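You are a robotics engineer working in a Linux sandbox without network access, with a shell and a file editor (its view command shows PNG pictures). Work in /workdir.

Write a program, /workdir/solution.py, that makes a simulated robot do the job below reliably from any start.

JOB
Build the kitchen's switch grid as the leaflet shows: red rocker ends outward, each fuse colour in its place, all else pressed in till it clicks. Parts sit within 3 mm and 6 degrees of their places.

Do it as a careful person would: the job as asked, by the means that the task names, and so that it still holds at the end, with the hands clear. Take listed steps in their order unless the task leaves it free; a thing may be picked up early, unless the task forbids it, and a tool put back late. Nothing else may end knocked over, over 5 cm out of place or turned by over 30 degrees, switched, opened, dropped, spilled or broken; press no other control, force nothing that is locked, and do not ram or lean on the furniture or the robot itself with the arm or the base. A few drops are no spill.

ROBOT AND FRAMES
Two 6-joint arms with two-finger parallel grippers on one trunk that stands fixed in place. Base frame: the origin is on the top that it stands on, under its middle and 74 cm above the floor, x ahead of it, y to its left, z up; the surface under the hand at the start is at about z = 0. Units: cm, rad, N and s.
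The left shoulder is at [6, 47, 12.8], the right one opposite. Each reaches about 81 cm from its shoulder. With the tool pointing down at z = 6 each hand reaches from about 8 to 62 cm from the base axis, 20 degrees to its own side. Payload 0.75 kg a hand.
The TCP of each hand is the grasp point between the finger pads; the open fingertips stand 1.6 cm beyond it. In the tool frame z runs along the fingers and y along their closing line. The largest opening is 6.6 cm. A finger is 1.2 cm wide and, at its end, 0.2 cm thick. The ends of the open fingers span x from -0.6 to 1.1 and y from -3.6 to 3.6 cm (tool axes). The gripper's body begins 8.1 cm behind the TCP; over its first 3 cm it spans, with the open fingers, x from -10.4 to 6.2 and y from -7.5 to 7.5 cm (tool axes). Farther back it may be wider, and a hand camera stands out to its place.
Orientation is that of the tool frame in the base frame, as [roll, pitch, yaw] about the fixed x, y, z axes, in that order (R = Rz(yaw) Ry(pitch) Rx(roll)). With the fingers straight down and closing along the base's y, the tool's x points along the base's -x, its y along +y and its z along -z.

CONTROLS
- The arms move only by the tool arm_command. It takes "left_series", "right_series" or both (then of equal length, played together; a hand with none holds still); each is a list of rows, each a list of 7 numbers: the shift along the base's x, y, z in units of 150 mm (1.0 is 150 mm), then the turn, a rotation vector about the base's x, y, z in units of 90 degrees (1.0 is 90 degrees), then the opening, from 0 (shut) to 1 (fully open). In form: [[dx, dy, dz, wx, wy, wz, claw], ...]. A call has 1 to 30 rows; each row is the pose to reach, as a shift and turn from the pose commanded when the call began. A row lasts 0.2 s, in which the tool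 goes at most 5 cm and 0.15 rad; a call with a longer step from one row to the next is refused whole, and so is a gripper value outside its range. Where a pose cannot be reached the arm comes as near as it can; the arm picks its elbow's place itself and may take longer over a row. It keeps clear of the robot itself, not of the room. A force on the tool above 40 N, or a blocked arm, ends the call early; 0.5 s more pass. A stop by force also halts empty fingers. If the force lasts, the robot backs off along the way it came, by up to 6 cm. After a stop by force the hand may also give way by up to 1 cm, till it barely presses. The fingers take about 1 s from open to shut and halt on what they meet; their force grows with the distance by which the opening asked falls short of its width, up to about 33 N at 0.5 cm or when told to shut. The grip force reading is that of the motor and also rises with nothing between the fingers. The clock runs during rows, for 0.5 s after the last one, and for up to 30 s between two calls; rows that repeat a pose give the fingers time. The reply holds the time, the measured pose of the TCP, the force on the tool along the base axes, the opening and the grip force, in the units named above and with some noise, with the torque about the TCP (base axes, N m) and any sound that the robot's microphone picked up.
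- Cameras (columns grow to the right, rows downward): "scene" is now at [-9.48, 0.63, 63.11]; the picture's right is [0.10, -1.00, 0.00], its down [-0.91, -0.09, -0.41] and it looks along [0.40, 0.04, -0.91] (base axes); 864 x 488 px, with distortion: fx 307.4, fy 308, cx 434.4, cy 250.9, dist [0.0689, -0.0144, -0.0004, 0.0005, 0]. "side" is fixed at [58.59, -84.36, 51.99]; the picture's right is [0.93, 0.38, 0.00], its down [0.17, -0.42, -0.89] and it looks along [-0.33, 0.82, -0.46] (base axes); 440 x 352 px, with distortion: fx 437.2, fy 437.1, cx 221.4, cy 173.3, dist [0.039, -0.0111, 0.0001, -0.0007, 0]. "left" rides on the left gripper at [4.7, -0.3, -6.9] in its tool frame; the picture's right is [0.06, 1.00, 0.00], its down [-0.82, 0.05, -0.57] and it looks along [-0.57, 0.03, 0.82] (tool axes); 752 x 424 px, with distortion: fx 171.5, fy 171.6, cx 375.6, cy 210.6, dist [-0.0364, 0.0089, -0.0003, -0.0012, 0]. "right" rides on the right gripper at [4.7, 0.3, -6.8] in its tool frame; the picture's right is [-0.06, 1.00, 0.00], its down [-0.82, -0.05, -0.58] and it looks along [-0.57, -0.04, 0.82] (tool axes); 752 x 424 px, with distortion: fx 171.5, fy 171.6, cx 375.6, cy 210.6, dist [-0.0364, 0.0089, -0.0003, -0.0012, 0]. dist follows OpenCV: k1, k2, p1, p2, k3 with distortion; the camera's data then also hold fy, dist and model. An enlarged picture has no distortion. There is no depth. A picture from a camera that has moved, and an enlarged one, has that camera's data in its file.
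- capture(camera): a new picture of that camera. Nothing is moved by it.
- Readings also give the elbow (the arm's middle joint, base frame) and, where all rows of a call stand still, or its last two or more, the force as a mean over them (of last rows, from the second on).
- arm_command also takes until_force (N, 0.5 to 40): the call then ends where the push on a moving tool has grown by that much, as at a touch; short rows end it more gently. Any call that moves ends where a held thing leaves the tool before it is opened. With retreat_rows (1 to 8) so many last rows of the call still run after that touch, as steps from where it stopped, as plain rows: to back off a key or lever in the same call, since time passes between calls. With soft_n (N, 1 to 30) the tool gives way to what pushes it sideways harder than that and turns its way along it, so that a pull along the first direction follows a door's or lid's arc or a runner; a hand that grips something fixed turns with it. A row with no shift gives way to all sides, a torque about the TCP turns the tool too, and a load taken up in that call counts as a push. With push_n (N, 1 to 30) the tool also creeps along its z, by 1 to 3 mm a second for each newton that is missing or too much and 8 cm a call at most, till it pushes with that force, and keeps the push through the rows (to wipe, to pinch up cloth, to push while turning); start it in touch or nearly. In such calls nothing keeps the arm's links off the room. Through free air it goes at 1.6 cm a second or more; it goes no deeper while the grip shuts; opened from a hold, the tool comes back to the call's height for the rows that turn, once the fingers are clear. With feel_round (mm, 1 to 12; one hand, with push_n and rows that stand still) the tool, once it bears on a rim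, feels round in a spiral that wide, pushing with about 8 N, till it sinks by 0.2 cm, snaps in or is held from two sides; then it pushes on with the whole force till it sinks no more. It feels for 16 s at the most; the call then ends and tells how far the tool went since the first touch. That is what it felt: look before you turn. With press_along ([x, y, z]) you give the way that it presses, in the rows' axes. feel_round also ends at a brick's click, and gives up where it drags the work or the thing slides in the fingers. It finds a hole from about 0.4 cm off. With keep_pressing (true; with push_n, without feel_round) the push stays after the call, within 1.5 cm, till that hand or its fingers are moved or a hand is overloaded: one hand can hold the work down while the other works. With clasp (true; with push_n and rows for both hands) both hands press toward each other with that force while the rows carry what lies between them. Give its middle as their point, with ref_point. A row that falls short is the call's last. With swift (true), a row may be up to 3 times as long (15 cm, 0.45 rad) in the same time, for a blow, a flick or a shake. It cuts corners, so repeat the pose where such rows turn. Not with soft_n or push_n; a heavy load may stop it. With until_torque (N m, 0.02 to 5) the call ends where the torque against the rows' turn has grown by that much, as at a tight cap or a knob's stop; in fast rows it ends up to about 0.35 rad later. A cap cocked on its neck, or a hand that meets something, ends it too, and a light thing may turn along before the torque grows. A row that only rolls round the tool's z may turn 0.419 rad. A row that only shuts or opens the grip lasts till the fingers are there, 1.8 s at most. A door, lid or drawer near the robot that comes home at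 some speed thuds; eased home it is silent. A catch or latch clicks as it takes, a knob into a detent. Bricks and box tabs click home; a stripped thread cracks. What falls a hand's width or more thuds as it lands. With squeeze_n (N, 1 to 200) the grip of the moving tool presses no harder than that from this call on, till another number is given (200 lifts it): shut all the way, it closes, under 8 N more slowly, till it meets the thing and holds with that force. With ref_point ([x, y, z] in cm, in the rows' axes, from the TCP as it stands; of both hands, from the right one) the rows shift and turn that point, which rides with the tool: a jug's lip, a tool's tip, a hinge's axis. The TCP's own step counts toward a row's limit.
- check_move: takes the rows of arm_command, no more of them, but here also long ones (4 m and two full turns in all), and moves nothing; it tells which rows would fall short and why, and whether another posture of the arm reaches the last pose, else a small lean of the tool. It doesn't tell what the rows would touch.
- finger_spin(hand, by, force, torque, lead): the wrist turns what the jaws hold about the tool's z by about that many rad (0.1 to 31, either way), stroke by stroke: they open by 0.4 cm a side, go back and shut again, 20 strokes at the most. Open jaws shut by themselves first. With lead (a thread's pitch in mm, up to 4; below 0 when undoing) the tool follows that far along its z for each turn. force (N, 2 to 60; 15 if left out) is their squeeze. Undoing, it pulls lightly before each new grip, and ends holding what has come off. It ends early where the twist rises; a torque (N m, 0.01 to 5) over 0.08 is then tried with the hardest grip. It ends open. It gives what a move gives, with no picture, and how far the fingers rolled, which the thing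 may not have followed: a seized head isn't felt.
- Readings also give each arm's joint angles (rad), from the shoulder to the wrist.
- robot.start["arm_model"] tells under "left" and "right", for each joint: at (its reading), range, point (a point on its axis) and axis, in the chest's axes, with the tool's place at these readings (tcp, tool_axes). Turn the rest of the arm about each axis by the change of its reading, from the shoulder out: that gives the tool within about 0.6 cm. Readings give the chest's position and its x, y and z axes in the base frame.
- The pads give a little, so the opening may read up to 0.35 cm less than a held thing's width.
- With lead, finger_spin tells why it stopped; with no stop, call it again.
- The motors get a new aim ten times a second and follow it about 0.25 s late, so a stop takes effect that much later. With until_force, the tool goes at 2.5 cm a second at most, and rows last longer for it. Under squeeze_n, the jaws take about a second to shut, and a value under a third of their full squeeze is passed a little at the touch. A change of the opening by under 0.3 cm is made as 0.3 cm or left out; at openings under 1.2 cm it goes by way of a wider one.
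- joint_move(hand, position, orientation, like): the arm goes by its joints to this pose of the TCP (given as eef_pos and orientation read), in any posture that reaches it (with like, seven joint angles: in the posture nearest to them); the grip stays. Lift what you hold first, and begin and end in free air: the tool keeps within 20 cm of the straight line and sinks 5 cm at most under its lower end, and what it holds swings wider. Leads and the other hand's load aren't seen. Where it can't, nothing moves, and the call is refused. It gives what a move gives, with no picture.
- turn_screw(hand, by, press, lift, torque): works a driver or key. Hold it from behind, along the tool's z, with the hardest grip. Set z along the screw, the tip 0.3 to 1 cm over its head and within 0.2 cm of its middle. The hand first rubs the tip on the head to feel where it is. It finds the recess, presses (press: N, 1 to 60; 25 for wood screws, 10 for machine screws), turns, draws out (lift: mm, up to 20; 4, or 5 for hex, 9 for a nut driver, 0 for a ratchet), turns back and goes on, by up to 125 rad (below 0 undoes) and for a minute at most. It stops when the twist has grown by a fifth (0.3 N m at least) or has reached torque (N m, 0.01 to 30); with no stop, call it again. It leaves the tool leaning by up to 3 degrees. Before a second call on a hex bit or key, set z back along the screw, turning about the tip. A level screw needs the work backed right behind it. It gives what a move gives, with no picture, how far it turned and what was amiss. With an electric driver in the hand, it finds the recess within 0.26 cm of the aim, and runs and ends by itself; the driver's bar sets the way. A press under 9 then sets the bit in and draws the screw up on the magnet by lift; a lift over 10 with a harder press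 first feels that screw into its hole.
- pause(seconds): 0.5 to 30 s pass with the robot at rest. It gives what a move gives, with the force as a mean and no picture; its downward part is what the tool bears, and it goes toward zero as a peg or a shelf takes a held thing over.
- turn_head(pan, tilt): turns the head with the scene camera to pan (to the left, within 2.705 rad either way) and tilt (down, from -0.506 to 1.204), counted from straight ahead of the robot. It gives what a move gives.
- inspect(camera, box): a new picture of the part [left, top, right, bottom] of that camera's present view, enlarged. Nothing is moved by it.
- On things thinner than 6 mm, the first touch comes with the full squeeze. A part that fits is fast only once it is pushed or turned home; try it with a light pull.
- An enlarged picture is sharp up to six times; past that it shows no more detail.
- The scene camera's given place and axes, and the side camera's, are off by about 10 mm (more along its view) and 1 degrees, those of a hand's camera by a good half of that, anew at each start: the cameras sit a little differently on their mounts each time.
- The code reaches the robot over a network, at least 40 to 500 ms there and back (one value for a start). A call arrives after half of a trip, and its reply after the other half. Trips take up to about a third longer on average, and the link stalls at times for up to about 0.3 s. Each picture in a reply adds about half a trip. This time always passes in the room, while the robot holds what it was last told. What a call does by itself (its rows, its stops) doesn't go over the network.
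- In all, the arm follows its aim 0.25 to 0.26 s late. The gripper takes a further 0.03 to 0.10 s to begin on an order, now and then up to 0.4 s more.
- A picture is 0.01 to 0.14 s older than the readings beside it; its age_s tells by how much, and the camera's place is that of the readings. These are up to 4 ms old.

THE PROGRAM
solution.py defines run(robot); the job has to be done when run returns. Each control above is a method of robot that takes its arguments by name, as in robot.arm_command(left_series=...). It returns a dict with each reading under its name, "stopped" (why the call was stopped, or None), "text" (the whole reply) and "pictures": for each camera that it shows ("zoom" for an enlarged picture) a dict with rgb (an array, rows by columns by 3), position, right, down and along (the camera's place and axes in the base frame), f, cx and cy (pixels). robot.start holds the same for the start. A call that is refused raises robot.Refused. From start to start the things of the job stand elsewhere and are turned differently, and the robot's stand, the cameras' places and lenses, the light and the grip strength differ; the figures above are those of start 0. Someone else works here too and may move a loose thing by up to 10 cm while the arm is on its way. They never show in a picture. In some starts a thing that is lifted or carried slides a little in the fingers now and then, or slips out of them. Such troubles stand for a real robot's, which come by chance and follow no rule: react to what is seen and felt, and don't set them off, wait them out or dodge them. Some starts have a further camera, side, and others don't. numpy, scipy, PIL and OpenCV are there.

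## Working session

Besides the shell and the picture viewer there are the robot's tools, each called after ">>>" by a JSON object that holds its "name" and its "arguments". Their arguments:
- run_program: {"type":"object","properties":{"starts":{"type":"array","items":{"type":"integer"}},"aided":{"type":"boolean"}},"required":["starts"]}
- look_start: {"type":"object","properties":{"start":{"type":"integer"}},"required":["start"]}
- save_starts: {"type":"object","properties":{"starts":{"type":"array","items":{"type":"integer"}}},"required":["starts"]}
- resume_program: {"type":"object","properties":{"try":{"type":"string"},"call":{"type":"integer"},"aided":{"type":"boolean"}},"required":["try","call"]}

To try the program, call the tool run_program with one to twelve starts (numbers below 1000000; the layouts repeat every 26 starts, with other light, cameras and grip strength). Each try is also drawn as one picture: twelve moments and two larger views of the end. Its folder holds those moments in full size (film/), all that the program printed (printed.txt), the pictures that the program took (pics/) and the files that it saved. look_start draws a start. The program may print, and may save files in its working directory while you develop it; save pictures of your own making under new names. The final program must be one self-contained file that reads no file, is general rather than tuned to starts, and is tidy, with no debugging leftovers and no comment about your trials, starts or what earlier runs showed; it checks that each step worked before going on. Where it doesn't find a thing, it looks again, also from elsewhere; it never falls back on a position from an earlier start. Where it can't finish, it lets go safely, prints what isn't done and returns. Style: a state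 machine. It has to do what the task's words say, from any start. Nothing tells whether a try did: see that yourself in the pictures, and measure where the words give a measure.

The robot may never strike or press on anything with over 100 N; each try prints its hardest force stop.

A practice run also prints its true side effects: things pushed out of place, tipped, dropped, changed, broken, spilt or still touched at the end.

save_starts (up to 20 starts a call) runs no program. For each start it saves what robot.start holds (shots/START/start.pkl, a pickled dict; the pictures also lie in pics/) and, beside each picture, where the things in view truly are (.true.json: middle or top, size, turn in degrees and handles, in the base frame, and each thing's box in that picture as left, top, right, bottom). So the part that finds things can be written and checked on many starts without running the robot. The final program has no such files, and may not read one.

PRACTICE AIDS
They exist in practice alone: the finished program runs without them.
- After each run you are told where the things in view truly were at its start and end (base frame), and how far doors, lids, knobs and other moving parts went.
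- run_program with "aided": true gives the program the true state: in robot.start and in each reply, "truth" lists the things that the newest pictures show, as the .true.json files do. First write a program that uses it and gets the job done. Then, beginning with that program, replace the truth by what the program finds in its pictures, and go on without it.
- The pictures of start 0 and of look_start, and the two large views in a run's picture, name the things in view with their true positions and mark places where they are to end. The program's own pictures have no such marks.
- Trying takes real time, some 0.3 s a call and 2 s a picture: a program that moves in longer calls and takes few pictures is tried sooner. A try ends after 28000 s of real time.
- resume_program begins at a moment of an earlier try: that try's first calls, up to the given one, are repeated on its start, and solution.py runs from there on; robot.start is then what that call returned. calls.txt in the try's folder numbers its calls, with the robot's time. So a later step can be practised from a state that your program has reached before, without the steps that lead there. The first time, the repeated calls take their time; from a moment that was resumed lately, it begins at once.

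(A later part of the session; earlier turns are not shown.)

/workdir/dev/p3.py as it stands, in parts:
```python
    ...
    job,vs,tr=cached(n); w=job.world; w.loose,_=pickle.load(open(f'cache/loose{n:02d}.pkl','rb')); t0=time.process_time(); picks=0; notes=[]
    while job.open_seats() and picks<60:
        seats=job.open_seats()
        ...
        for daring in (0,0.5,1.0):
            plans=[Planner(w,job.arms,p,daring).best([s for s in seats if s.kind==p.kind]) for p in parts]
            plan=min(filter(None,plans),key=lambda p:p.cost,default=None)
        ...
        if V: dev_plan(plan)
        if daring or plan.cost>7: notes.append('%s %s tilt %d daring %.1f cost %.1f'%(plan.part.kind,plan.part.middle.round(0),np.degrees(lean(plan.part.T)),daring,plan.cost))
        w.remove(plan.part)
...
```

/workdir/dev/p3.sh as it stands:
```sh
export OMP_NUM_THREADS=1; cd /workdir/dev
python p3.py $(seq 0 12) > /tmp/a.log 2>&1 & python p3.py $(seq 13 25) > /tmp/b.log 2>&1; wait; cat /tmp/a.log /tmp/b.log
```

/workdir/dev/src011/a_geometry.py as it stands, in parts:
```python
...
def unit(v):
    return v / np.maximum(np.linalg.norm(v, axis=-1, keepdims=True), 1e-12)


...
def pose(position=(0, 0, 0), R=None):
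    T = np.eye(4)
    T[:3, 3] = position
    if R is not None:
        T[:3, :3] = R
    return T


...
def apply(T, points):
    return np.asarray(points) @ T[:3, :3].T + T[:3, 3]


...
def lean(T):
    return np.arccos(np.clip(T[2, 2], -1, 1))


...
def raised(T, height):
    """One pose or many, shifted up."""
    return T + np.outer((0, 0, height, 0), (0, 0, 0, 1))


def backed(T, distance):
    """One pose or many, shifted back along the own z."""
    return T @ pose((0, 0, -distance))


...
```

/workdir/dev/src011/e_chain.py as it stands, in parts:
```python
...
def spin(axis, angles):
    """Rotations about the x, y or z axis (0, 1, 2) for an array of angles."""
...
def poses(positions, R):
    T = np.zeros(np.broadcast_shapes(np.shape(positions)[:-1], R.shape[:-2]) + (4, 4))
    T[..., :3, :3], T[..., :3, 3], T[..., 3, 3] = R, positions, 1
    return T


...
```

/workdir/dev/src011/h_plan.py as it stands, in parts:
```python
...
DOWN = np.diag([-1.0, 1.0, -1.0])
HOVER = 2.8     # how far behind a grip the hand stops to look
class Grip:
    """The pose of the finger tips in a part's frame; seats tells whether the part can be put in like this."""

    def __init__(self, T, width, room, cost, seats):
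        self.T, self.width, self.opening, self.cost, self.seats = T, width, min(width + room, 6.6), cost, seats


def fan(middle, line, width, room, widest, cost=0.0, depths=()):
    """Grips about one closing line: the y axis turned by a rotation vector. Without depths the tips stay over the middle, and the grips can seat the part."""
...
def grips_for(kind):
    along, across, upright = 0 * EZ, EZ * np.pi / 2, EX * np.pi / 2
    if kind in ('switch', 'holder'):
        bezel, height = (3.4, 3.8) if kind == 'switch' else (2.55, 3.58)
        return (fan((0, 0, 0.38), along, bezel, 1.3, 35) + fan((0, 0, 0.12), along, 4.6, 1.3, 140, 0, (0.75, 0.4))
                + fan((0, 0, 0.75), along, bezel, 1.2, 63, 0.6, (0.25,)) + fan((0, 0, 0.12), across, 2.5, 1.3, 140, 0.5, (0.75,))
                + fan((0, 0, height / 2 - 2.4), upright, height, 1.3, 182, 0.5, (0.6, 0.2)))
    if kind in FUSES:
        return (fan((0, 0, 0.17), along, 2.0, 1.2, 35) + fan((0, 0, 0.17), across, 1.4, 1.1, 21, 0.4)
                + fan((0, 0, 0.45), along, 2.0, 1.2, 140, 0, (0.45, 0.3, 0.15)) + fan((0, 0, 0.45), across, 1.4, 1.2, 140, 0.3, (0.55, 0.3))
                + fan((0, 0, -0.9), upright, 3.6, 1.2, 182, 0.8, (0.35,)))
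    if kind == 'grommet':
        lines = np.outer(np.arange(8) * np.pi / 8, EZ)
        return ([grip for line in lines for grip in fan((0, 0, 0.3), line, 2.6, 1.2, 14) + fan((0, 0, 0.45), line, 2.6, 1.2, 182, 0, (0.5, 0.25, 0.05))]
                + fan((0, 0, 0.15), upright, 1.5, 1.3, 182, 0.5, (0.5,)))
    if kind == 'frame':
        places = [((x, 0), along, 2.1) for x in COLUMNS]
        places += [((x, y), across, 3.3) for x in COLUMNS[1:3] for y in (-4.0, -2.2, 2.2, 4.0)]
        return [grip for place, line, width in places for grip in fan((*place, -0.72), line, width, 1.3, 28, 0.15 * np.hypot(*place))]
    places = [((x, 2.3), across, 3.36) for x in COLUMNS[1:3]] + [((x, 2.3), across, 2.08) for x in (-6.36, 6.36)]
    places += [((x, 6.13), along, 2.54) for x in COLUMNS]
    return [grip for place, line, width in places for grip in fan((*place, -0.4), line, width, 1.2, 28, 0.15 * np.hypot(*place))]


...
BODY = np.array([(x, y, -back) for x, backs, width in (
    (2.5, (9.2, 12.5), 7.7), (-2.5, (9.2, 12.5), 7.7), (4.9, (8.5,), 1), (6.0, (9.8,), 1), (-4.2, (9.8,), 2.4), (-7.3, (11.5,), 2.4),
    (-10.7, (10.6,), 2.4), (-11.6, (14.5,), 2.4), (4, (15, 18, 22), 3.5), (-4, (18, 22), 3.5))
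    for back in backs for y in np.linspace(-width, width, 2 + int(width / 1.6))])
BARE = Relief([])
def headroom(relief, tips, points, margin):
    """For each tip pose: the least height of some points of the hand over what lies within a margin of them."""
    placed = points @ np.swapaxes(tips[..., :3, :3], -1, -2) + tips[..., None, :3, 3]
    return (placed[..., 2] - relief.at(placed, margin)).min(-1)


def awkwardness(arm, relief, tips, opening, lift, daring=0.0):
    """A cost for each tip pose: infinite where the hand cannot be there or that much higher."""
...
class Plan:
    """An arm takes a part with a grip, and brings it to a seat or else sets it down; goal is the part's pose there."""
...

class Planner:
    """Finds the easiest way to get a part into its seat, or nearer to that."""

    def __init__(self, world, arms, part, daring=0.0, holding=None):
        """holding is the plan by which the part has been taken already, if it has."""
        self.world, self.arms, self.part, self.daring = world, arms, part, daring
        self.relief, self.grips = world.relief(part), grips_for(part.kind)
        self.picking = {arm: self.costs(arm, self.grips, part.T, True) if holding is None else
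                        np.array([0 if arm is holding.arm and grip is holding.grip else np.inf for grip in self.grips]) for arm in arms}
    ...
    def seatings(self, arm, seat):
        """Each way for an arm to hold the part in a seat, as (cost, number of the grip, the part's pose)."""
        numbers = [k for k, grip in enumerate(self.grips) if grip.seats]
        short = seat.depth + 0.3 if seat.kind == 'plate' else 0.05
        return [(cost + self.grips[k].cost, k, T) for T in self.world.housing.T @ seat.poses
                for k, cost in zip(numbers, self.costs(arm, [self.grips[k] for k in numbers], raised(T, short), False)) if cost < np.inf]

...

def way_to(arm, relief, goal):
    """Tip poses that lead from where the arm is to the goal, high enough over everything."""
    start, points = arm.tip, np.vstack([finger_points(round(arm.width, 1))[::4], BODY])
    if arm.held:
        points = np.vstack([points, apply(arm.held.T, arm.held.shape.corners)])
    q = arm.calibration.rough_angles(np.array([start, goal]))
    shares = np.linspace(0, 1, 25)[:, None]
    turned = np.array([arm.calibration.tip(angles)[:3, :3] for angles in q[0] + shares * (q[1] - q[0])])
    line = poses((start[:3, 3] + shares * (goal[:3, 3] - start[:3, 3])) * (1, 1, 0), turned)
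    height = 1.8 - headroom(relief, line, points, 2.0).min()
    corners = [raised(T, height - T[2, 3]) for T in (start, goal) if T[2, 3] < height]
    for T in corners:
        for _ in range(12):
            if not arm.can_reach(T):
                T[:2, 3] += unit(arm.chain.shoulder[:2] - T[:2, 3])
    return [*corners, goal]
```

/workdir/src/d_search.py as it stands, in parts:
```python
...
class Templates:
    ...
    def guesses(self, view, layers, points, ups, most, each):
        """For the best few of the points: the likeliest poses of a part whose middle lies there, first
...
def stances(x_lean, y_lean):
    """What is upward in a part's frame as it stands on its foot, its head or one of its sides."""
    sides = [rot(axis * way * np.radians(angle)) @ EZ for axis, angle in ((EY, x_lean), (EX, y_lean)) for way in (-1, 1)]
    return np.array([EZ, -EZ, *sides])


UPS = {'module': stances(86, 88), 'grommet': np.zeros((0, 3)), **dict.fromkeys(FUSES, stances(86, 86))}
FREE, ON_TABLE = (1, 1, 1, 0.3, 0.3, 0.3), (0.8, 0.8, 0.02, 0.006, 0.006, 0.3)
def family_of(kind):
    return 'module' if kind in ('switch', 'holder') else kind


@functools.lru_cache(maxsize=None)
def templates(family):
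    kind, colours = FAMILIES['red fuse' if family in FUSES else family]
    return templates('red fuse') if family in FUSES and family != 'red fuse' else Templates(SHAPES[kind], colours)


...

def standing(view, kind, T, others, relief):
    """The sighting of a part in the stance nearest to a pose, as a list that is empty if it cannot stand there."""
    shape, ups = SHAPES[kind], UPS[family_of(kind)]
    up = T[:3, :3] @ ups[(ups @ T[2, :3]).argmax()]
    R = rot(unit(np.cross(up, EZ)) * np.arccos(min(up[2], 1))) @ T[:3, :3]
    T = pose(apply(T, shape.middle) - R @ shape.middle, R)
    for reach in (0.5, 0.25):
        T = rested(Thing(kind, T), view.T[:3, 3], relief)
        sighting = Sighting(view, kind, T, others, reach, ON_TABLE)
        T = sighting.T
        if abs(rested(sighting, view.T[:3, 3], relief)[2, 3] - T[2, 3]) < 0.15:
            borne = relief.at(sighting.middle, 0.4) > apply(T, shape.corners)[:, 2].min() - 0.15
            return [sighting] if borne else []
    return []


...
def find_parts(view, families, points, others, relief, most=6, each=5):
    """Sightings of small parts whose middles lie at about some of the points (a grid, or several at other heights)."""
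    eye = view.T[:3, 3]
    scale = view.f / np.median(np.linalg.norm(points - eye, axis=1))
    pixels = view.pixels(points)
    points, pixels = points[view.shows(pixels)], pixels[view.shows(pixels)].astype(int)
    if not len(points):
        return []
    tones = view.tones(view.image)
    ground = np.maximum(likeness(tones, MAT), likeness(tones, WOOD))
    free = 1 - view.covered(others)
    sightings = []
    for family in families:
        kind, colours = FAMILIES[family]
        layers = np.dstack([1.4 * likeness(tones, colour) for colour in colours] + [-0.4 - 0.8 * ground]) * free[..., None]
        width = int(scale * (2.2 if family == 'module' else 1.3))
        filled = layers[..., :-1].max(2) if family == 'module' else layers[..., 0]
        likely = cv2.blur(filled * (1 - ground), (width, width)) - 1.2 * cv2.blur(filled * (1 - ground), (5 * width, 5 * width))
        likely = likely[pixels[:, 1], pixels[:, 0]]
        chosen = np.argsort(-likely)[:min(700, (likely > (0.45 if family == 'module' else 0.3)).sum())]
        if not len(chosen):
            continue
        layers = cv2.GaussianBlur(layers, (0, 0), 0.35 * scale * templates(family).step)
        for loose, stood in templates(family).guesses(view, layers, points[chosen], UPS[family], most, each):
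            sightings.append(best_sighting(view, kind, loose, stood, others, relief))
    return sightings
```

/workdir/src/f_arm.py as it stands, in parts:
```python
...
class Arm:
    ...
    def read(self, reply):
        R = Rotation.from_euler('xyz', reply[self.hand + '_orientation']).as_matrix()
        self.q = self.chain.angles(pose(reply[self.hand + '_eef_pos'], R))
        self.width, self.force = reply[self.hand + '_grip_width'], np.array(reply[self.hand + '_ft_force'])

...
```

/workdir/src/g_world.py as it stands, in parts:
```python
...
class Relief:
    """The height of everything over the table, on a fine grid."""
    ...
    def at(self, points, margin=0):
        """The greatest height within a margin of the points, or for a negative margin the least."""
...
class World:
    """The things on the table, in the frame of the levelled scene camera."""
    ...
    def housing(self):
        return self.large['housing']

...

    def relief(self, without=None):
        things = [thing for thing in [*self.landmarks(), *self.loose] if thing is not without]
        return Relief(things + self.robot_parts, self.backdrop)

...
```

View /workdir/v/a.png

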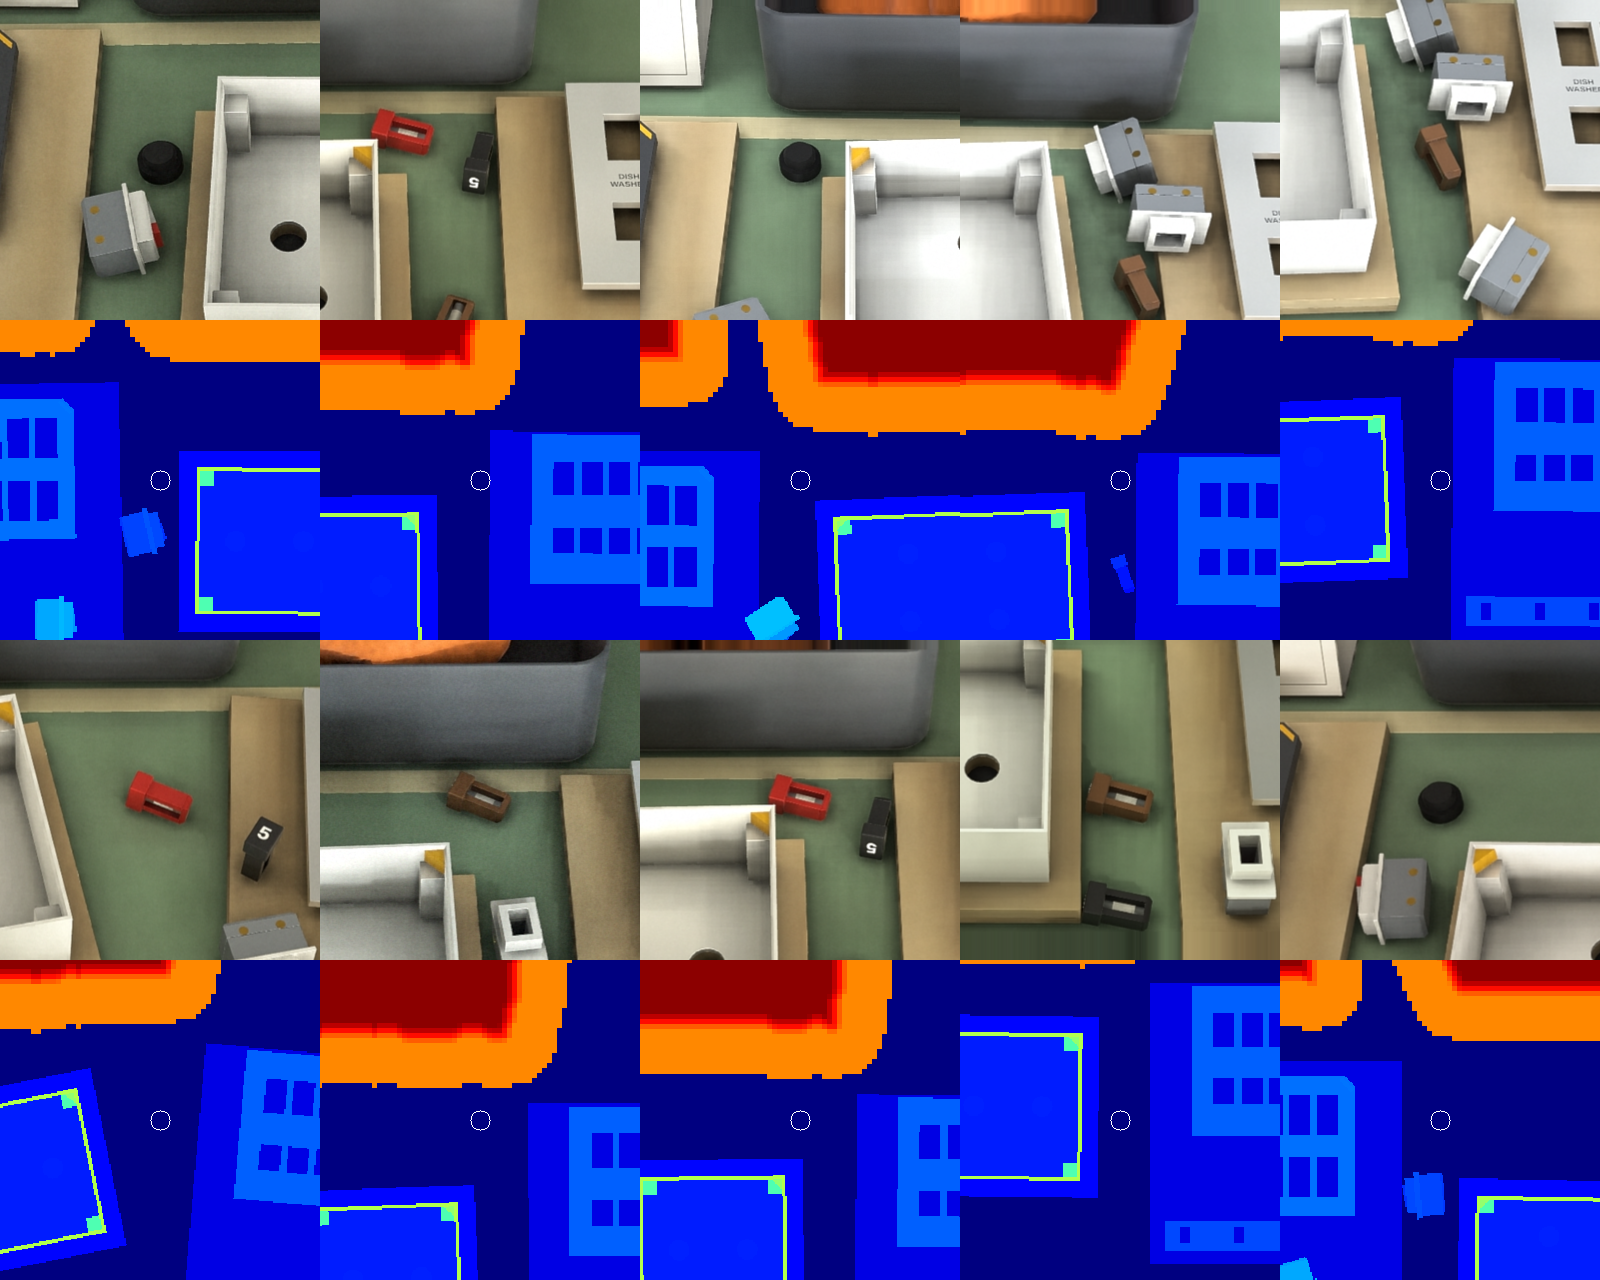

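```bash
cd /workdir && python - <<'E'
p='src/d_search.py'; s=open(p).read()
s=s.replace('''def standing(view, kind, T, others, relief):
    """The sighting of a part in the stance nearest to a pose, as a list that is empty if it cannot stand there."""
    shape, ups = SHAPES[kind], UPS[family_of(kind)]
    up = T[:3, :3] @ ups[(ups @ T[2, :3]).argmax()]
    R = rot(unit(np.cross(up, EZ)) * np.arccos(min(up[2], 1))) @ T[:3, :3]
    T = pose(apply(T, shape.middle) - R @ shape.middle, R)
''','''def toppled(kind, T):
    """The turn of a part in the stance nearest to a pose."""
    ups = UPS[family_of(kind)]
    up = T[:3, :3] @ ups[(ups @ T[2, :3]).argmax()]
    return rot(unit(np.cross(up, EZ)) * np.arccos(min(up[2], 1))) @ T[:3, :3]


def standing(view, kind, T, others, relief):
    """The sighting of a part in the stance nearest to a pose, as a list that is empty if it cannot stand there."""
    shape, R = SHAPES[kind], toppled(kind, T)
    T = pose(apply(T, shape.middle) - R @ shape.middle, R)
''').replace("'grommet': np.zeros((0, 3))","'grommet': stances(90, 62)")
s=s.replace("templates(family).guesses(view, layers, points[chosen], UPS[family], most, each)","templates(family).guesses(view, layers, points[chosen], UPS[family], most, each)")
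open(p,'w').write(s)
p='src/h_plan.py'; s=open(p).read()
s=s.replace("fan((0, 0, 0.38), along, bezel, 1.3, 35)","fan((0, 0, 0.5), along, bezel, 1.3, 35)")
s=s.replace('''@functools.lru_cache(maxsize=None)
def finger_points(''','''def pinches(part):
    """Rough grips from about above, good only for taking a part out of a tight place."""
    corners, grips = apply(part.T, part.shape.corners), []
    lines = [np.arctan2(axis[1], axis[0]) for axis in part.T[:3, :3].T if abs(axis[2]) < 0.6]
    for line, askew, slant, roll, flip, depth in itertools.product(
            lines, (-0.25, 0, 0.25), (-0.6, -0.3, 0, 0.3, 0.6), (-0.25, 0, 0.25), (0, np.pi), (0.45, 0.1, -0.25)):
        R = rot(EZ * (line + askew - np.pi / 2)) @ rot(EY * slant) @ rot(EX * roll) @ DOWN @ rot(EZ * flip)
        span = (corners - part.middle) @ R[:, 1]
        T = pose(part.middle + R @ (0, (span.max() + span.min()) / 2, depth), R)
        cost = 3 * (abs(askew) + abs(roll) + 0.45 - depth) + abs(slant)
        grips.append(Grip(inv(part.T) @ T, round(np.ptp(span), 1), 0.8, cost, False, rough=True))
    return grips


@functools.lru_cache(maxsize=None)
def finger_points(''')
s=s.replace('''    def __init__(self, T, width, room, cost, seats):
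        self.T, self.width, self.opening, self.cost, self.seats = T, width, min(width + room, 6.6), cost, seats
''','''    def __init__(self, T, width, room, cost, seats, rough=False):
        self.T, self.width, self.opening = T, width, round(min(width + room, 6.6), 2)
        self.cost, self.seats, self.rough = cost, seats, rough
''')
a=s.index("class Planner:"); b=s.index("def way_to(")
s=s[:a]+'''def cheapest(plans):
    return min(filter(None, plans), key=lambda plan: plan.cost, default=None)


class Planner:
    """Finds the easiest way to get a part into one of some seats, or nearer to that."""

    def __init__(self, world, arms, part, seats, daring=0.0):
        self.world, self.arms, self.part, self.daring = world, arms, part, daring
        self.relief = world.relief(part)
        self.seatings = sorted((way for arm in arms for seat in seats for way in self.ways_into(arm, seat)), key=lambda plan: plan.cost)

    def costs(self, arm, grips, T, picking):
        """The cost of each grip on the part at this pose, as it is taken there or let go."""
        cost = np.zeros(len(grips))
        for opening in {grip.opening for grip in grips}:
            k = [k for k, grip in enumerate(grips) if grip.opening == opening]
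            tips = T @ np.array([grips[j].T for j in k])
            cost[k] = awkwardness(arm, self.relief, tips, opening if picking else grips[k[0]].width + 0.5, 4.0, self.daring)
            if picking:
                cost[k] += np.where(headroom(self.relief, backed(tips, HOVER), BODY, 0.5) > 0.3, 0, np.inf)
                cost[k] += np.where(headroom(self.relief, backed(tips, HOVER / 2), finger_points(opening), 0) > 0, 0, np.inf)
        return cost

    def pickings(self, grips):
        """The cost of each pair of arm and grip that can take the part where it is."""
        return {(arm, grip): cost + self.world.shunned(self.part, arm, grip) for arm in self.arms
                for grip, cost in zip(grips, self.costs(arm, grips, self.part.T, True)) if cost < np.inf}

    def ways_into(self, arm, seat):
        grips = [grip for grip in grips_for(self.part.kind) if grip.seats]
        short = seat.depth + 0.3 if seat.kind == 'plate' else 0.05
        return [Plan(cost + grip.cost, arm, self.part, grip, T, seat) for T in self.world.housing.T @ seat.poses
                for grip, cost in zip(grips, self.costs(arm, grips, raised(T, short), False)) if cost < np.inf]

    def direct(self, pickings):
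        return cheapest(Plan(way.cost + pickings[way.arm, way.grip], way.arm, self.part, way.grip, way.goal, way.seat)
                        for way in self.seatings if (way.arm, way.grip) in pickings)

    def spots(self):
        """Level, roomy places on the table, with a cost for each."""
        points = np.array(list(itertools.product(np.arange(9, 46, 2.0), np.arange(-42, 43, 2.0), [0.0])))
        points[:, 2] = self.relief.at(points)
        room = 2.8 if family_of(self.part.kind) == 'module' else 2.0
        flat = (self.relief.at(points, room) - self.relief.at(points, -room) < 0.05) & (points[:, 2] < BOARD_TOP + 0.05)
        flat &= (self.relief.at(points, room + 1.0) < points[:, 2] + 1.3) & (Relief([], self.world.barred).at(points, 4) == 0)
        points = points[flat]
        crowded = sum(self.relief.at(points, room + more) > points[:, 2] + 1.3 for more in (3, 6))
        return points, 0.4 * crowded + 0.01 * np.linalg.norm(points - self.part.middle, axis=1)

    def setting_down(self, pickings, R, penalty):
        """The easiest way to put the part elsewhere in a stance, such that it can be seated or righted from there."""
        stance = pose((0, 0, -(self.part.shape.corners @ R[2]).min()), R)
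        options = [(grip.cost + grip.seats + cost + 0.5 * (1 + tip[2, 2]) + abs(tip[2, 1]), arm, grip)
                   for (arm, grip), cost in pickings.items() for tip in [stance @ grip.T]
                   if abs(tip[2, 1]) < 0.4 and headroom(BARE, tip, BODY, 0) > 0.9 - self.daring
                   and headroom(BARE, tip, finger_points(grip.opening), 0) > 0.05]
        if not options:
            return None
        points, spot_cost = self.spots()
        places = poses(points[:, None], spin(2, np.arange(18) * np.pi / 9)).reshape(-1, 4, 4) @ stance
        later = [cost + awkwardness(arm, self.relief, places @ grip.T, grip.opening, 5.0, self.daring)
                 for (arm, grip), cost in self.sequels(stance).items()]
        place_cost = penalty + np.repeat(spot_cost, 18) + np.min(later, 0, initial=np.inf)
        places, place_cost = places[place_cost < np.inf], place_cost[place_cost < np.inf]
        best = None
        for cost, arm, grip in sorted(options, key=lambda option: option[0])[:24]:
            if len(places) and (best is None or cost + place_cost.min() < best.cost):
                total = cost + awkwardness(arm, self.relief, places @ grip.T, grip.opening, 5.0, self.daring) + place_cost
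                if total.min() < (np.inf if best is None else best.cost):
                    best = Plan(total.min(), arm, self.part, grip, places[total.argmin()])
        return best

    def sequels(self, stance):
        """The costs of a few pairs of arm and grip by which the work can go on from a stance."""
        if lean(stance) < 0.01:
            costs = {(way.arm, way.grip): way.cost for way in self.seatings[::-1]}
            return dict(sorted(costs.items(), key=lambda entry: entry[1])[:6])

        def unfit(grip):
            tip = stance @ grip.T
            return (grip.cost / 9 + abs(tip[2, 1]) + abs(np.arccos(-tip[2, 2]) - 0.7)
                    + abs(np.arccos(-grip.T[2, 2]) - lean(stance) + 0.7))

        grips = sorted((grip for grip in grips_for(self.part.kind) if not grip.seats), key=unfit)[:2]
        return {(arm, grip): 2.0 for arm in self.arms for grip in grips}

    def detour(self, pickings):
        """Stands the part up, or else lays it on its side, or else only takes it out into the open."""
        sides = [rot(EY * way * np.pi / 2) for way in (-1, 1)] if lean(self.part.T) > 1.7 else []
        return (self.setting_down(pickings, np.eye(3), 2) or cheapest(self.setting_down(pickings, R, 4) for R in sides)
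                or self.setting_down(pickings, toppled(self.part.kind, self.part.T), 6))

    def best(self, holding=None):
        """holding is the plan by which the part has been taken already, if it has."""
        pickings = {(holding.arm, holding.grip): 0.0} if holding else self.pickings(grips_for(self.part.kind))
        plan = self.direct(pickings)
        if self.part.kind in World.LARGE or (plan and plan.cost < 3):
            return plan
        return (cheapest([plan, self.detour(pickings)])
                or self.setting_down(self.pickings(pinches(self.part)), toppled(self.part.kind, self.part.T), 8))


'''+s[b:]
open(p,'w').write(s)
p='src/g_world.py'; s=open(p).read()
s=s.replace('''    def relief(self, without=None):''','''    def shunned(self, part, arm, grip):
        return 0.0

    def relief(self, without=None):''')
open(p,'w').write(s)
p='dev/p3.py'; s=open(p).read()
s=s.replace("Planner(w,job.arms,p,daring).best([s for s in seats if s.kind==p.kind])","Planner(w,job.arms,p,[s for s in seats if s.kind==p.kind],daring).best()").replace("plan.cost>7","plan.cost>8").replace("picks<60","picks<45")
open(p,'w').write(s)
E
time bash dev/p3.sh
```

```text
0 | housing | [25. -2.] | 112 | picks | 26 | 9s | switch [28. 35.  2.] tilt 86 daring 0.0 cost 8.2 | switch [21. 36.  2.] tilt 86 daring 0.0 cost 8.2 | brown fuse [ 23. -15.   1.] tilt 85 daring 0.0 cost 10.3
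1 | housing | [26.  7.] | -1 | picks | 23 | 7s | grommet [41. 18.  1.] tilt 179 daring 1.0 cost 10.5 | switch [22. 45.  2.] tilt 86 daring 0.0 cost 8.2 | brown fuse [ 14. -27.   1.] tilt 86 daring 0.0 cost 8.2
2 | housing | [27. -0.] | 63 | picks | 24 | 9s
3 | housing | [32. -2.] | 179 | picks | 20 | 5s | black fuse [ 37. -14.   1.] tilt 85 daring 0.0 cost 9.5
4 | housing | [32.  5.] | -87 | picks | 26 | 9s | switch [31. 19.  2.] tilt 96 daring 0.0 cost 9.0 | holder [34. -8.  2.] tilt 85 daring 0.0 cost 9.2 | brown fuse [ 13. -28.   1.] tilt 85 daring 0.0 cost 8.2
5 | housing | [27.  4.] | -92 | picks | 21 | 4s | switch [33. 17.  2.] tilt 86 daring 0.0 cost 8.2
6 | housing | [36. -1.] | 106 | picks | 20 | 4s | switch [23. 16.  2.] tilt 86 daring 0.0 cost 8.1
7 | housing | [35. -1.] | -90 | picks | 24 | 11s | STUCK [('grommet', [41.1, 10.0, 0.8], 179)] | switch [29. 31.  2.] tilt 86 daring 0.0 cost 8.2 | switch [36. 12.  1.] tilt 86 daring 0.0 cost 8.2 | holder [ 38. -14.   2.] tilt 94 daring 0.0 cost 9.2
8 | housing | [30.  3.] | -1 | picks | 22 | 7s
9 | housing | [31.  3.] | -87 | picks | 26 | 10s | switch [39. 17.  2.] tilt 92 daring 0.0 cost 8.9 | black fuse [ 24. -40.   1.] tilt 86 daring 0.0 cost 8.3 | red fuse [25. -9.  1.] tilt 86 daring 0.0 cost 9.1 | brown fuse [47. -6.  1.] tilt 85 daring 0.0 cost 15.6
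10 | housing | [26.  7.] | -81 | picks | 21 | 9s | brown fuse [ 18. -12.   1.] tilt 85 daring 0.0 cost 8.2
11 | housing | [25. -1.] | -174 | picks | 23 | 8s
12 | housing | [26. -0.] | 175 | picks | 21 | 6s | switch [25. 35.  2.] tilt 86 daring 0.0 cost 8.2 | holder [ 41. -14.   2.] tilt 84 daring 0.0 cost 9.0 | brown fuse [ 16. -36.   1.] tilt 86 daring 0.0 cost 8.4
13 | housing | [23. 10.] | -178 | picks | 26 | 11s | holder [ 19. -26.   2.] tilt 96 daring 0.0 cost 8.5 | brown fuse [33. -1.  1.] tilt 85 daring 0.0 cost 9.2
14 | housing | [39.  7.] | -89 | picks | 21 | 9s | holder [45. -6.  2.] tilt 86 daring 0.0 cost 8.6
15 | housing | [28. 10.] | -133 | picks | 20 | 5s | switch [27. 30.  2.] tilt 86 daring 0.0 cost 8.2 | switch [18. 44.  2.] tilt 102 daring 0.0 cost 8.5
16 | housing | [35.  7.] | -89 | picks | 27 | 10s | brown fuse [ 22. -36.   1.] tilt 86 daring 0.0 cost 8.2 | brown fuse [34. -4.  1.] tilt 86 daring 0.0 cost 10.7 | black fuse [46. -7.  1.] tilt 86 daring 0.0 cost 13.4 | red fuse [48. -2.  1.] tilt 85 daring 0.0 cost 15.2
17 | housing | [26.  1.] | 174 | picks | 20 | 6s | brown fuse [ 41. -13.   1.] tilt 86 daring 0.0 cost 8.4
18 | housing | [34. -1.] | -97 | picks | 25 | 8s | holder [ 38. -15.   2.] tilt 77 daring 0.0 cost 9.5 | holder [ 45. -15.   2.] tilt 84 daring 0.0 cost 9.5 | holder [ 20. -34.   2.] tilt 73 daring 0.0 cost 10.0 | black fuse [ 21. -30.   1.] tilt 78 daring 0.0 cost 9.9
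19 | housing | [31.  3.] | -87 | picks | 22 | 7s | switch [23. 38.  2.] tilt 86 daring 0.0 cost 8.2 | black fuse [24. -9.  1.] tilt 86 daring 0.0 cost 10.0
20 | housing | [22.  3.] | -73 | picks | 45 | 10s | grommet [ 9. 22.  1.] tilt 90 daring 0.0 cost 8.5 | grommet [ 9. 22.  1.] tilt 90 daring 0.0 cost 8.5 | grommet [ 9. 22.  1.] tilt 90 daring 0.0 cost 8.5 | grommet [ 9. 22.  1.] tilt 90 daring 0.0 cost 8.5 | grommet [ 9. 22.  1.] tilt 90 daring 0.0 cost 8.5 | grommet [ 9. 22.  1.] tilt 90 daring 0.0 cost 8.5 | grommet [ 9. 22.  1.] tilt 90 daring 0.0 cost 8.5 | grommet [ 9. 22.  1.] tilt 90 daring 0.0 cost 8.5 | grommet [ 9. 22.  1.] tilt 90 daring 0.0 cost 8.5 | grommet [ 9. 22.  1.] tilt 90 daring 0.0 cost 8.5 | grommet [ 9. 22.  1.] tilt 90 daring 0.0 cost 8.5 | grommet [ 9. 22.  1.] tilt 90 daring 0.0 cost 8.5 | grommet [ 9. 22.  1.] tilt 90 daring 0.0 cost 8.5 | grommet [ 9. 22.  1.] tilt 90 daring 0.0 cost 8.5 | grommet [ 9. 22.  1.] tilt 90 daring 0.0 cost 8.5 | grommet [ 9. 22.  1.] tilt 90 daring 0.0 cost 8.5 | grommet [ 9. 22.  1.] tilt 90 daring 0.0 cost 8.5 | grommet [ 9. 22.  1.] tilt 90 daring 0.0 cost 8.5 | grommet [ 9. 22.  1.] tilt 90 daring 0.0 cost 8.5 | grommet [ 9. 22.  1.] tilt 90 daring 0.0 cost 8.5 | grommet [ 9. 22.  1.] tilt 90 daring 0.0 cost 8.5 | grommet [ 9. 22.  1.] tilt 90 daring 0.0 cost 8.5 | grommet [ 9. 22.  1.] tilt 90 daring 0.0 cost 8.5 | grommet [ 9. 22.  1.] tilt 90 daring 0.0 cost 8.5 | grommet [ 9. 22.  1.] tilt 90 daring 0.0 cost 8.5 | grommet [ 9. 22.  1.] tilt 90 daring 0.0 cost 8.5 | grommet [ 9. 22.  1.] tilt 90 daring 0.0 cost 8.5 | grommet [ 9. 22.  1.] tilt 90 daring 0.0 cost 8.5 | grommet [ 9. 22.  1.] tilt 90 daring 0.0 cost 8.5 | grommet [ 9. 22.  1.] tilt 90 daring 0.0 cost 8.5 | grommet [ 9. 22.  1.] tilt 90 daring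 0.0 cost 8.5 | grommet [ 9. 22.  1.] tilt 90 daring 0.0 cost 8.5 | grommet [ 9. 22.  1.] tilt 90 daring 0.0 cost 8.5 | grommet [ 9. 22.  1.] tilt 90 daring 0.0 cost 8.5 | grommet [ 9. 22.  1.] tilt 90 daring 0.0 cost 8.5 | grommet [ 9. 22.  1.] tilt 90 daring 0.0 cost 8.5 | grommet [ 9. 22.  1.] tilt 90 daring 0.0 cost 8.5 | grommet [ 9. 22.  1.] tilt 90 daring 0.0 cost 8.5 | grommet [ 9. 22.  1.] tilt 90 daring 0.0 cost 8.5 | grommet [ 9. 22.  1.] tilt 90 daring 0.0 cost 8.5 | grommet [ 9. 22.  1.] tilt 90 daring 0.0 cost 8.5 | grommet [ 9. 22.  1.] tilt 90 daring 0.0 cost 8.5 | grommet [ 9. 22.  1.] tilt 90 daring 0.0 cost 8.5
21 | housing | [37. -2.] | 2 | picks | 28 | 15s | STUCK [('grommet', [48.2, 9.2, 0.8], 179)] | holder [ 30. -17.   2.] tilt 86 daring 0.0 cost 8.3 | holder [ 48. -14.   2.] tilt 112 daring 0.0 cost 14.5 | brown fuse [ 39. -14.   1.] tilt 86 daring 0.0 cost 11.9
22 | housing | [30.  7.] | -78 | picks | 25 | 7s | switch [24. 41.  2.] tilt 86 daring 0.0 cost 8.2 | switch [19. 33.  2.] tilt 86 daring 0.0 cost 8.2 | red fuse [36. -7.  1.] tilt 85 daring 0.0 cost 8.8
23 | housing | [32.  7.] | -93 | picks | 23 | 8s | grommet [16. 23.  1.] tilt 179 daring 0.0 cost 8.3 | holder [20. -7.  2.] tilt 90 daring 0.0 cost 8.3
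24 | housing | [35.  8.] | -90 | picks | 27 | 11s | switch [20. 45.  2.] tilt 82 daring 0.0 cost 9.0 | switch [18. 35.  2.] tilt 73 daring 0.0 cost 9.2 | brown fuse [22. -2.  1.] tilt 86 daring 0.0 cost 8.3 | black fuse [26. -3.  1.] tilt 86 daring 0.0 cost 9.2 | brown fuse [33. -4.  1.] tilt 85 daring 0.0 cost 10.8
25 | housing | [29. -5.] | -178 | picks | 28 | 8s | switch [20. 26.  2.] tilt 92 daring 0.0 cost 8.6 | black fuse [ 22. -17.   1.] tilt 86 daring 0.0 cost 9.2 | red fuse [ 32. -17.   1.] tilt 86 daring 0.0 cost 9.5
real	1m59.036s
user	3m37.903s
sys	0m2.011s
```

```bash
cd /workdir && python - <<'E'
p='src/h_plan.py'; s=open(p).read()
a=s.index("    def setting_down(self"); b=s.index("    def best(self")
s=s[:a]+'''    def stance(self, R):
        """The part's pose on a level top at the origin."""
        return pose((0, 0, -(self.part.shape.corners @ R[2]).min()), R)

    def strain(self, R, grips):
        """A cost for each grip on the part in a stance: infinite where the hand would meet the table."""
        tips = self.stance(R) @ np.array([grip.T for grip in grips]).reshape(-1, 4, 4)
        fingers = [headroom(BARE, tip, finger_points(grip.opening), 0) for tip, grip in zip(tips, grips)]
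        clear = (np.abs(tips[:, 2, 1]) < 0.4) & (headroom(BARE, tips, BODY, 0) > 0.95 - self.daring) & (np.array(fingers) > 0.05)
        return np.where(clear, 0.5 * (1 + tips[:, 2, 2]) + 2 * np.abs(tips[:, 2, 1]), np.inf)

    def setting_down(self, pickings, turns, penalty):
        """The easiest way to put the part elsewhere in one of some stances, such that the work can go on from there."""
        options = sorted(((grip.cost + grip.seats + cost + strain, k, arm, grip) for k, R in enumerate(turns)
                          for ((arm, grip), cost), strain in zip(pickings.items(), self.strain(R, [grip for _, grip in pickings]))
                          if strain < np.inf), key=lambda option: option[0])
        places, best = functools.lru_cache(lambda k: self.places(turns[k])), None
        for cost, k, arm, grip in options[:24]:
            if best is None or penalty + cost + places(k)[1].min(initial=np.inf) < best.cost:
                goals, later = places(k)
                total = penalty + cost + later + awkwardness(arm, self.relief, goals @ grip.T, grip.opening, 5.0, self.daring)
                if total.min(initial=np.inf) < (np.inf if best is None else best.cost):
                    best = Plan(total.min(), arm, self.part, grip, goals[total.argmin()])
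        return best

    def places(self, R):
        """Poses of the part in a stance on the table, and the cost of going on from each."""
        points, spot_cost = self.spots()
        goals = poses(points[:, None], spin(2, np.arange(18) * np.pi / 9)).reshape(-1, 4, 4) @ self.stance(R)
        later = [cost + awkwardness(arm, self.relief, goals @ grip.T, grip.opening, 5.0, self.daring) for cost, arm, grip in self.sequels(R)]
        cost = np.repeat(spot_cost, 18) + np.min(later, 0, initial=np.inf)
        return goals[cost < np.inf], cost[cost < np.inf]

    def sequels(self, R):
        """A few ways to take the part from a stance and seat it or turn it further up, as (cost, arm, grip)."""
        if R[2, 2] > 0.99:
            costs = {(way.arm, way.grip): way.cost for way in self.seatings[::-1]}
            return sorted(((cost, *pair) for pair, cost in costs.items()), key=lambda way: way[0])[:6]
        grips = grips_for(self.part.kind)
        costs = self.strain(R, grips) + np.min([self.strain(S, grips) for S in self.righted(R)[:2]], 0) + [grip.cost for grip in grips]
        return [(costs[k], arm, grips[k]) for k in np.argsort(costs)[:2] for arm in self.arms]

    def righted(self, R):
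        """The stances that come next on the way to standing upright."""
        spins = (0, 8, *range(1, 8), *range(9, 16)) if self.part.kind == 'grommet' else (0, 8)
        return [np.eye(3)] if R[2, 2] > -0.15 else [rot(EY * np.pi / 2) @ rot(EZ * k * np.pi / 8) for k in spins]

    def detour(self, pickings):
        """Stands the part up, or else lays it on its side, or else only takes it out into the open."""
        T = self.part.T
        return (self.setting_down(pickings, [np.eye(3)], 2) or self.setting_down(pickings, self.righted(T), 5)
                or self.setting_down(pickings, [toppled(self.part.kind, T)], 7))

'''+s[b:]
s=s.replace("self.setting_down(self.pickings(pinches(self.part)), toppled(self.part.kind, self.part.T), 8))","self.setting_down(self.pickings(pinches(self.part)), [toppled(self.part.kind, self.part.T)], 8))")
open(p,'w').write(s)
p='dev/p3.py'; s=open(p).read()
s=s.replace("plan.cost>8","plan.cost>9.5").replace("picks<45","picks<36")
open(p,'w').write(s)
E
time bash dev/p3.sh | cut -c1-420
```

```text
0 | housing | [25. -2.] | 112 | picks | 25 | 9s
1 | housing | [26.  7.] | -1 | picks | 24 | 8s | grommet [41. 18.  1.] tilt 179 daring 0.0 cost 9.6
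2 | housing | [27. -0.] | 63 | picks | 24 | 9s
3 | housing | [32. -2.] | 179 | picks | 20 | 5s
4 | housing | [32.  5.] | -87 | picks | 26 | 10s
5 | housing | [27.  4.] | -92 | picks | 21 | 5s
6 | housing | [36. -1.] | 106 | picks | 19 | 5s
7 | housing | [35. -1.] | -90 | picks | 28 | 15s | grommet [41. 10.  1.] tilt 179 daring 0.0 cost 10.0
8 | housing | [30.  3.] | -1 | picks | 21 | 7s
9 | housing | [31.  3.] | -87 | picks | 26 | 10s | brown fuse [47. -6.  1.] tilt 85 daring 0.0 cost 14.2
10 | housing | [26.  7.] | -81 | picks | 21 | 9s
11 | housing | [25. -1.] | -174 | picks | 23 | 8s
12 | housing | [26. -0.] | 175 | picks | 20 | 5s
13 | housing | [23. 10.] | -178 | picks | 26 | 11s
14 | housing | [39.  7.] | -89 | picks | 21 | 9s
15 | housing | [28. 10.] | -133 | picks | 20 | 5s
16 | housing | [35.  7.] | -89 | picks | 26 | 10s | brown fuse [34. -4.  1.] tilt 86 daring 0.0 cost 10.1 | black fuse [46. -7.  1.] tilt 86 daring 0.0 cost 12.2 | red fuse [48. -2.  1.] tilt 85 daring 0.0 cost 13.8
17 | housing | [26.  1.] | 174 | picks | 20 | 6s
18 | housing | [34. -1.] | -97 | picks | 25 | 11s
19 | housing | [31.  3.] | -87 | picks | 22 | 7s
20 | housing | [22.  3.] | -73 | picks | 27 | 10s
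21 | housing | [37. -2.] | 2 | picks | 32 | 18s | grommet [48.  9.  1.] tilt 179 daring 0.0 cost 10.6 | holder [ 48. -14.   2.] tilt 112 daring 0.0 cost 13.8 | brown fuse [ 39. -14.   1.] tilt 86 daring 0.0 cost 10.5
22 | housing | [30.  7.] | -78 | picks | 24 | 7s
23 | housing | [32.  7.] | -93 | picks | 22 | 9s
24 | housing | [35.  8.] | -90 | picks | 27 | 9s
25 | housing | [29. -5.] | -178 | picks | 27 | 8s
real	2m4.370s
user	3m48.118s
sys	0m3.473s
```

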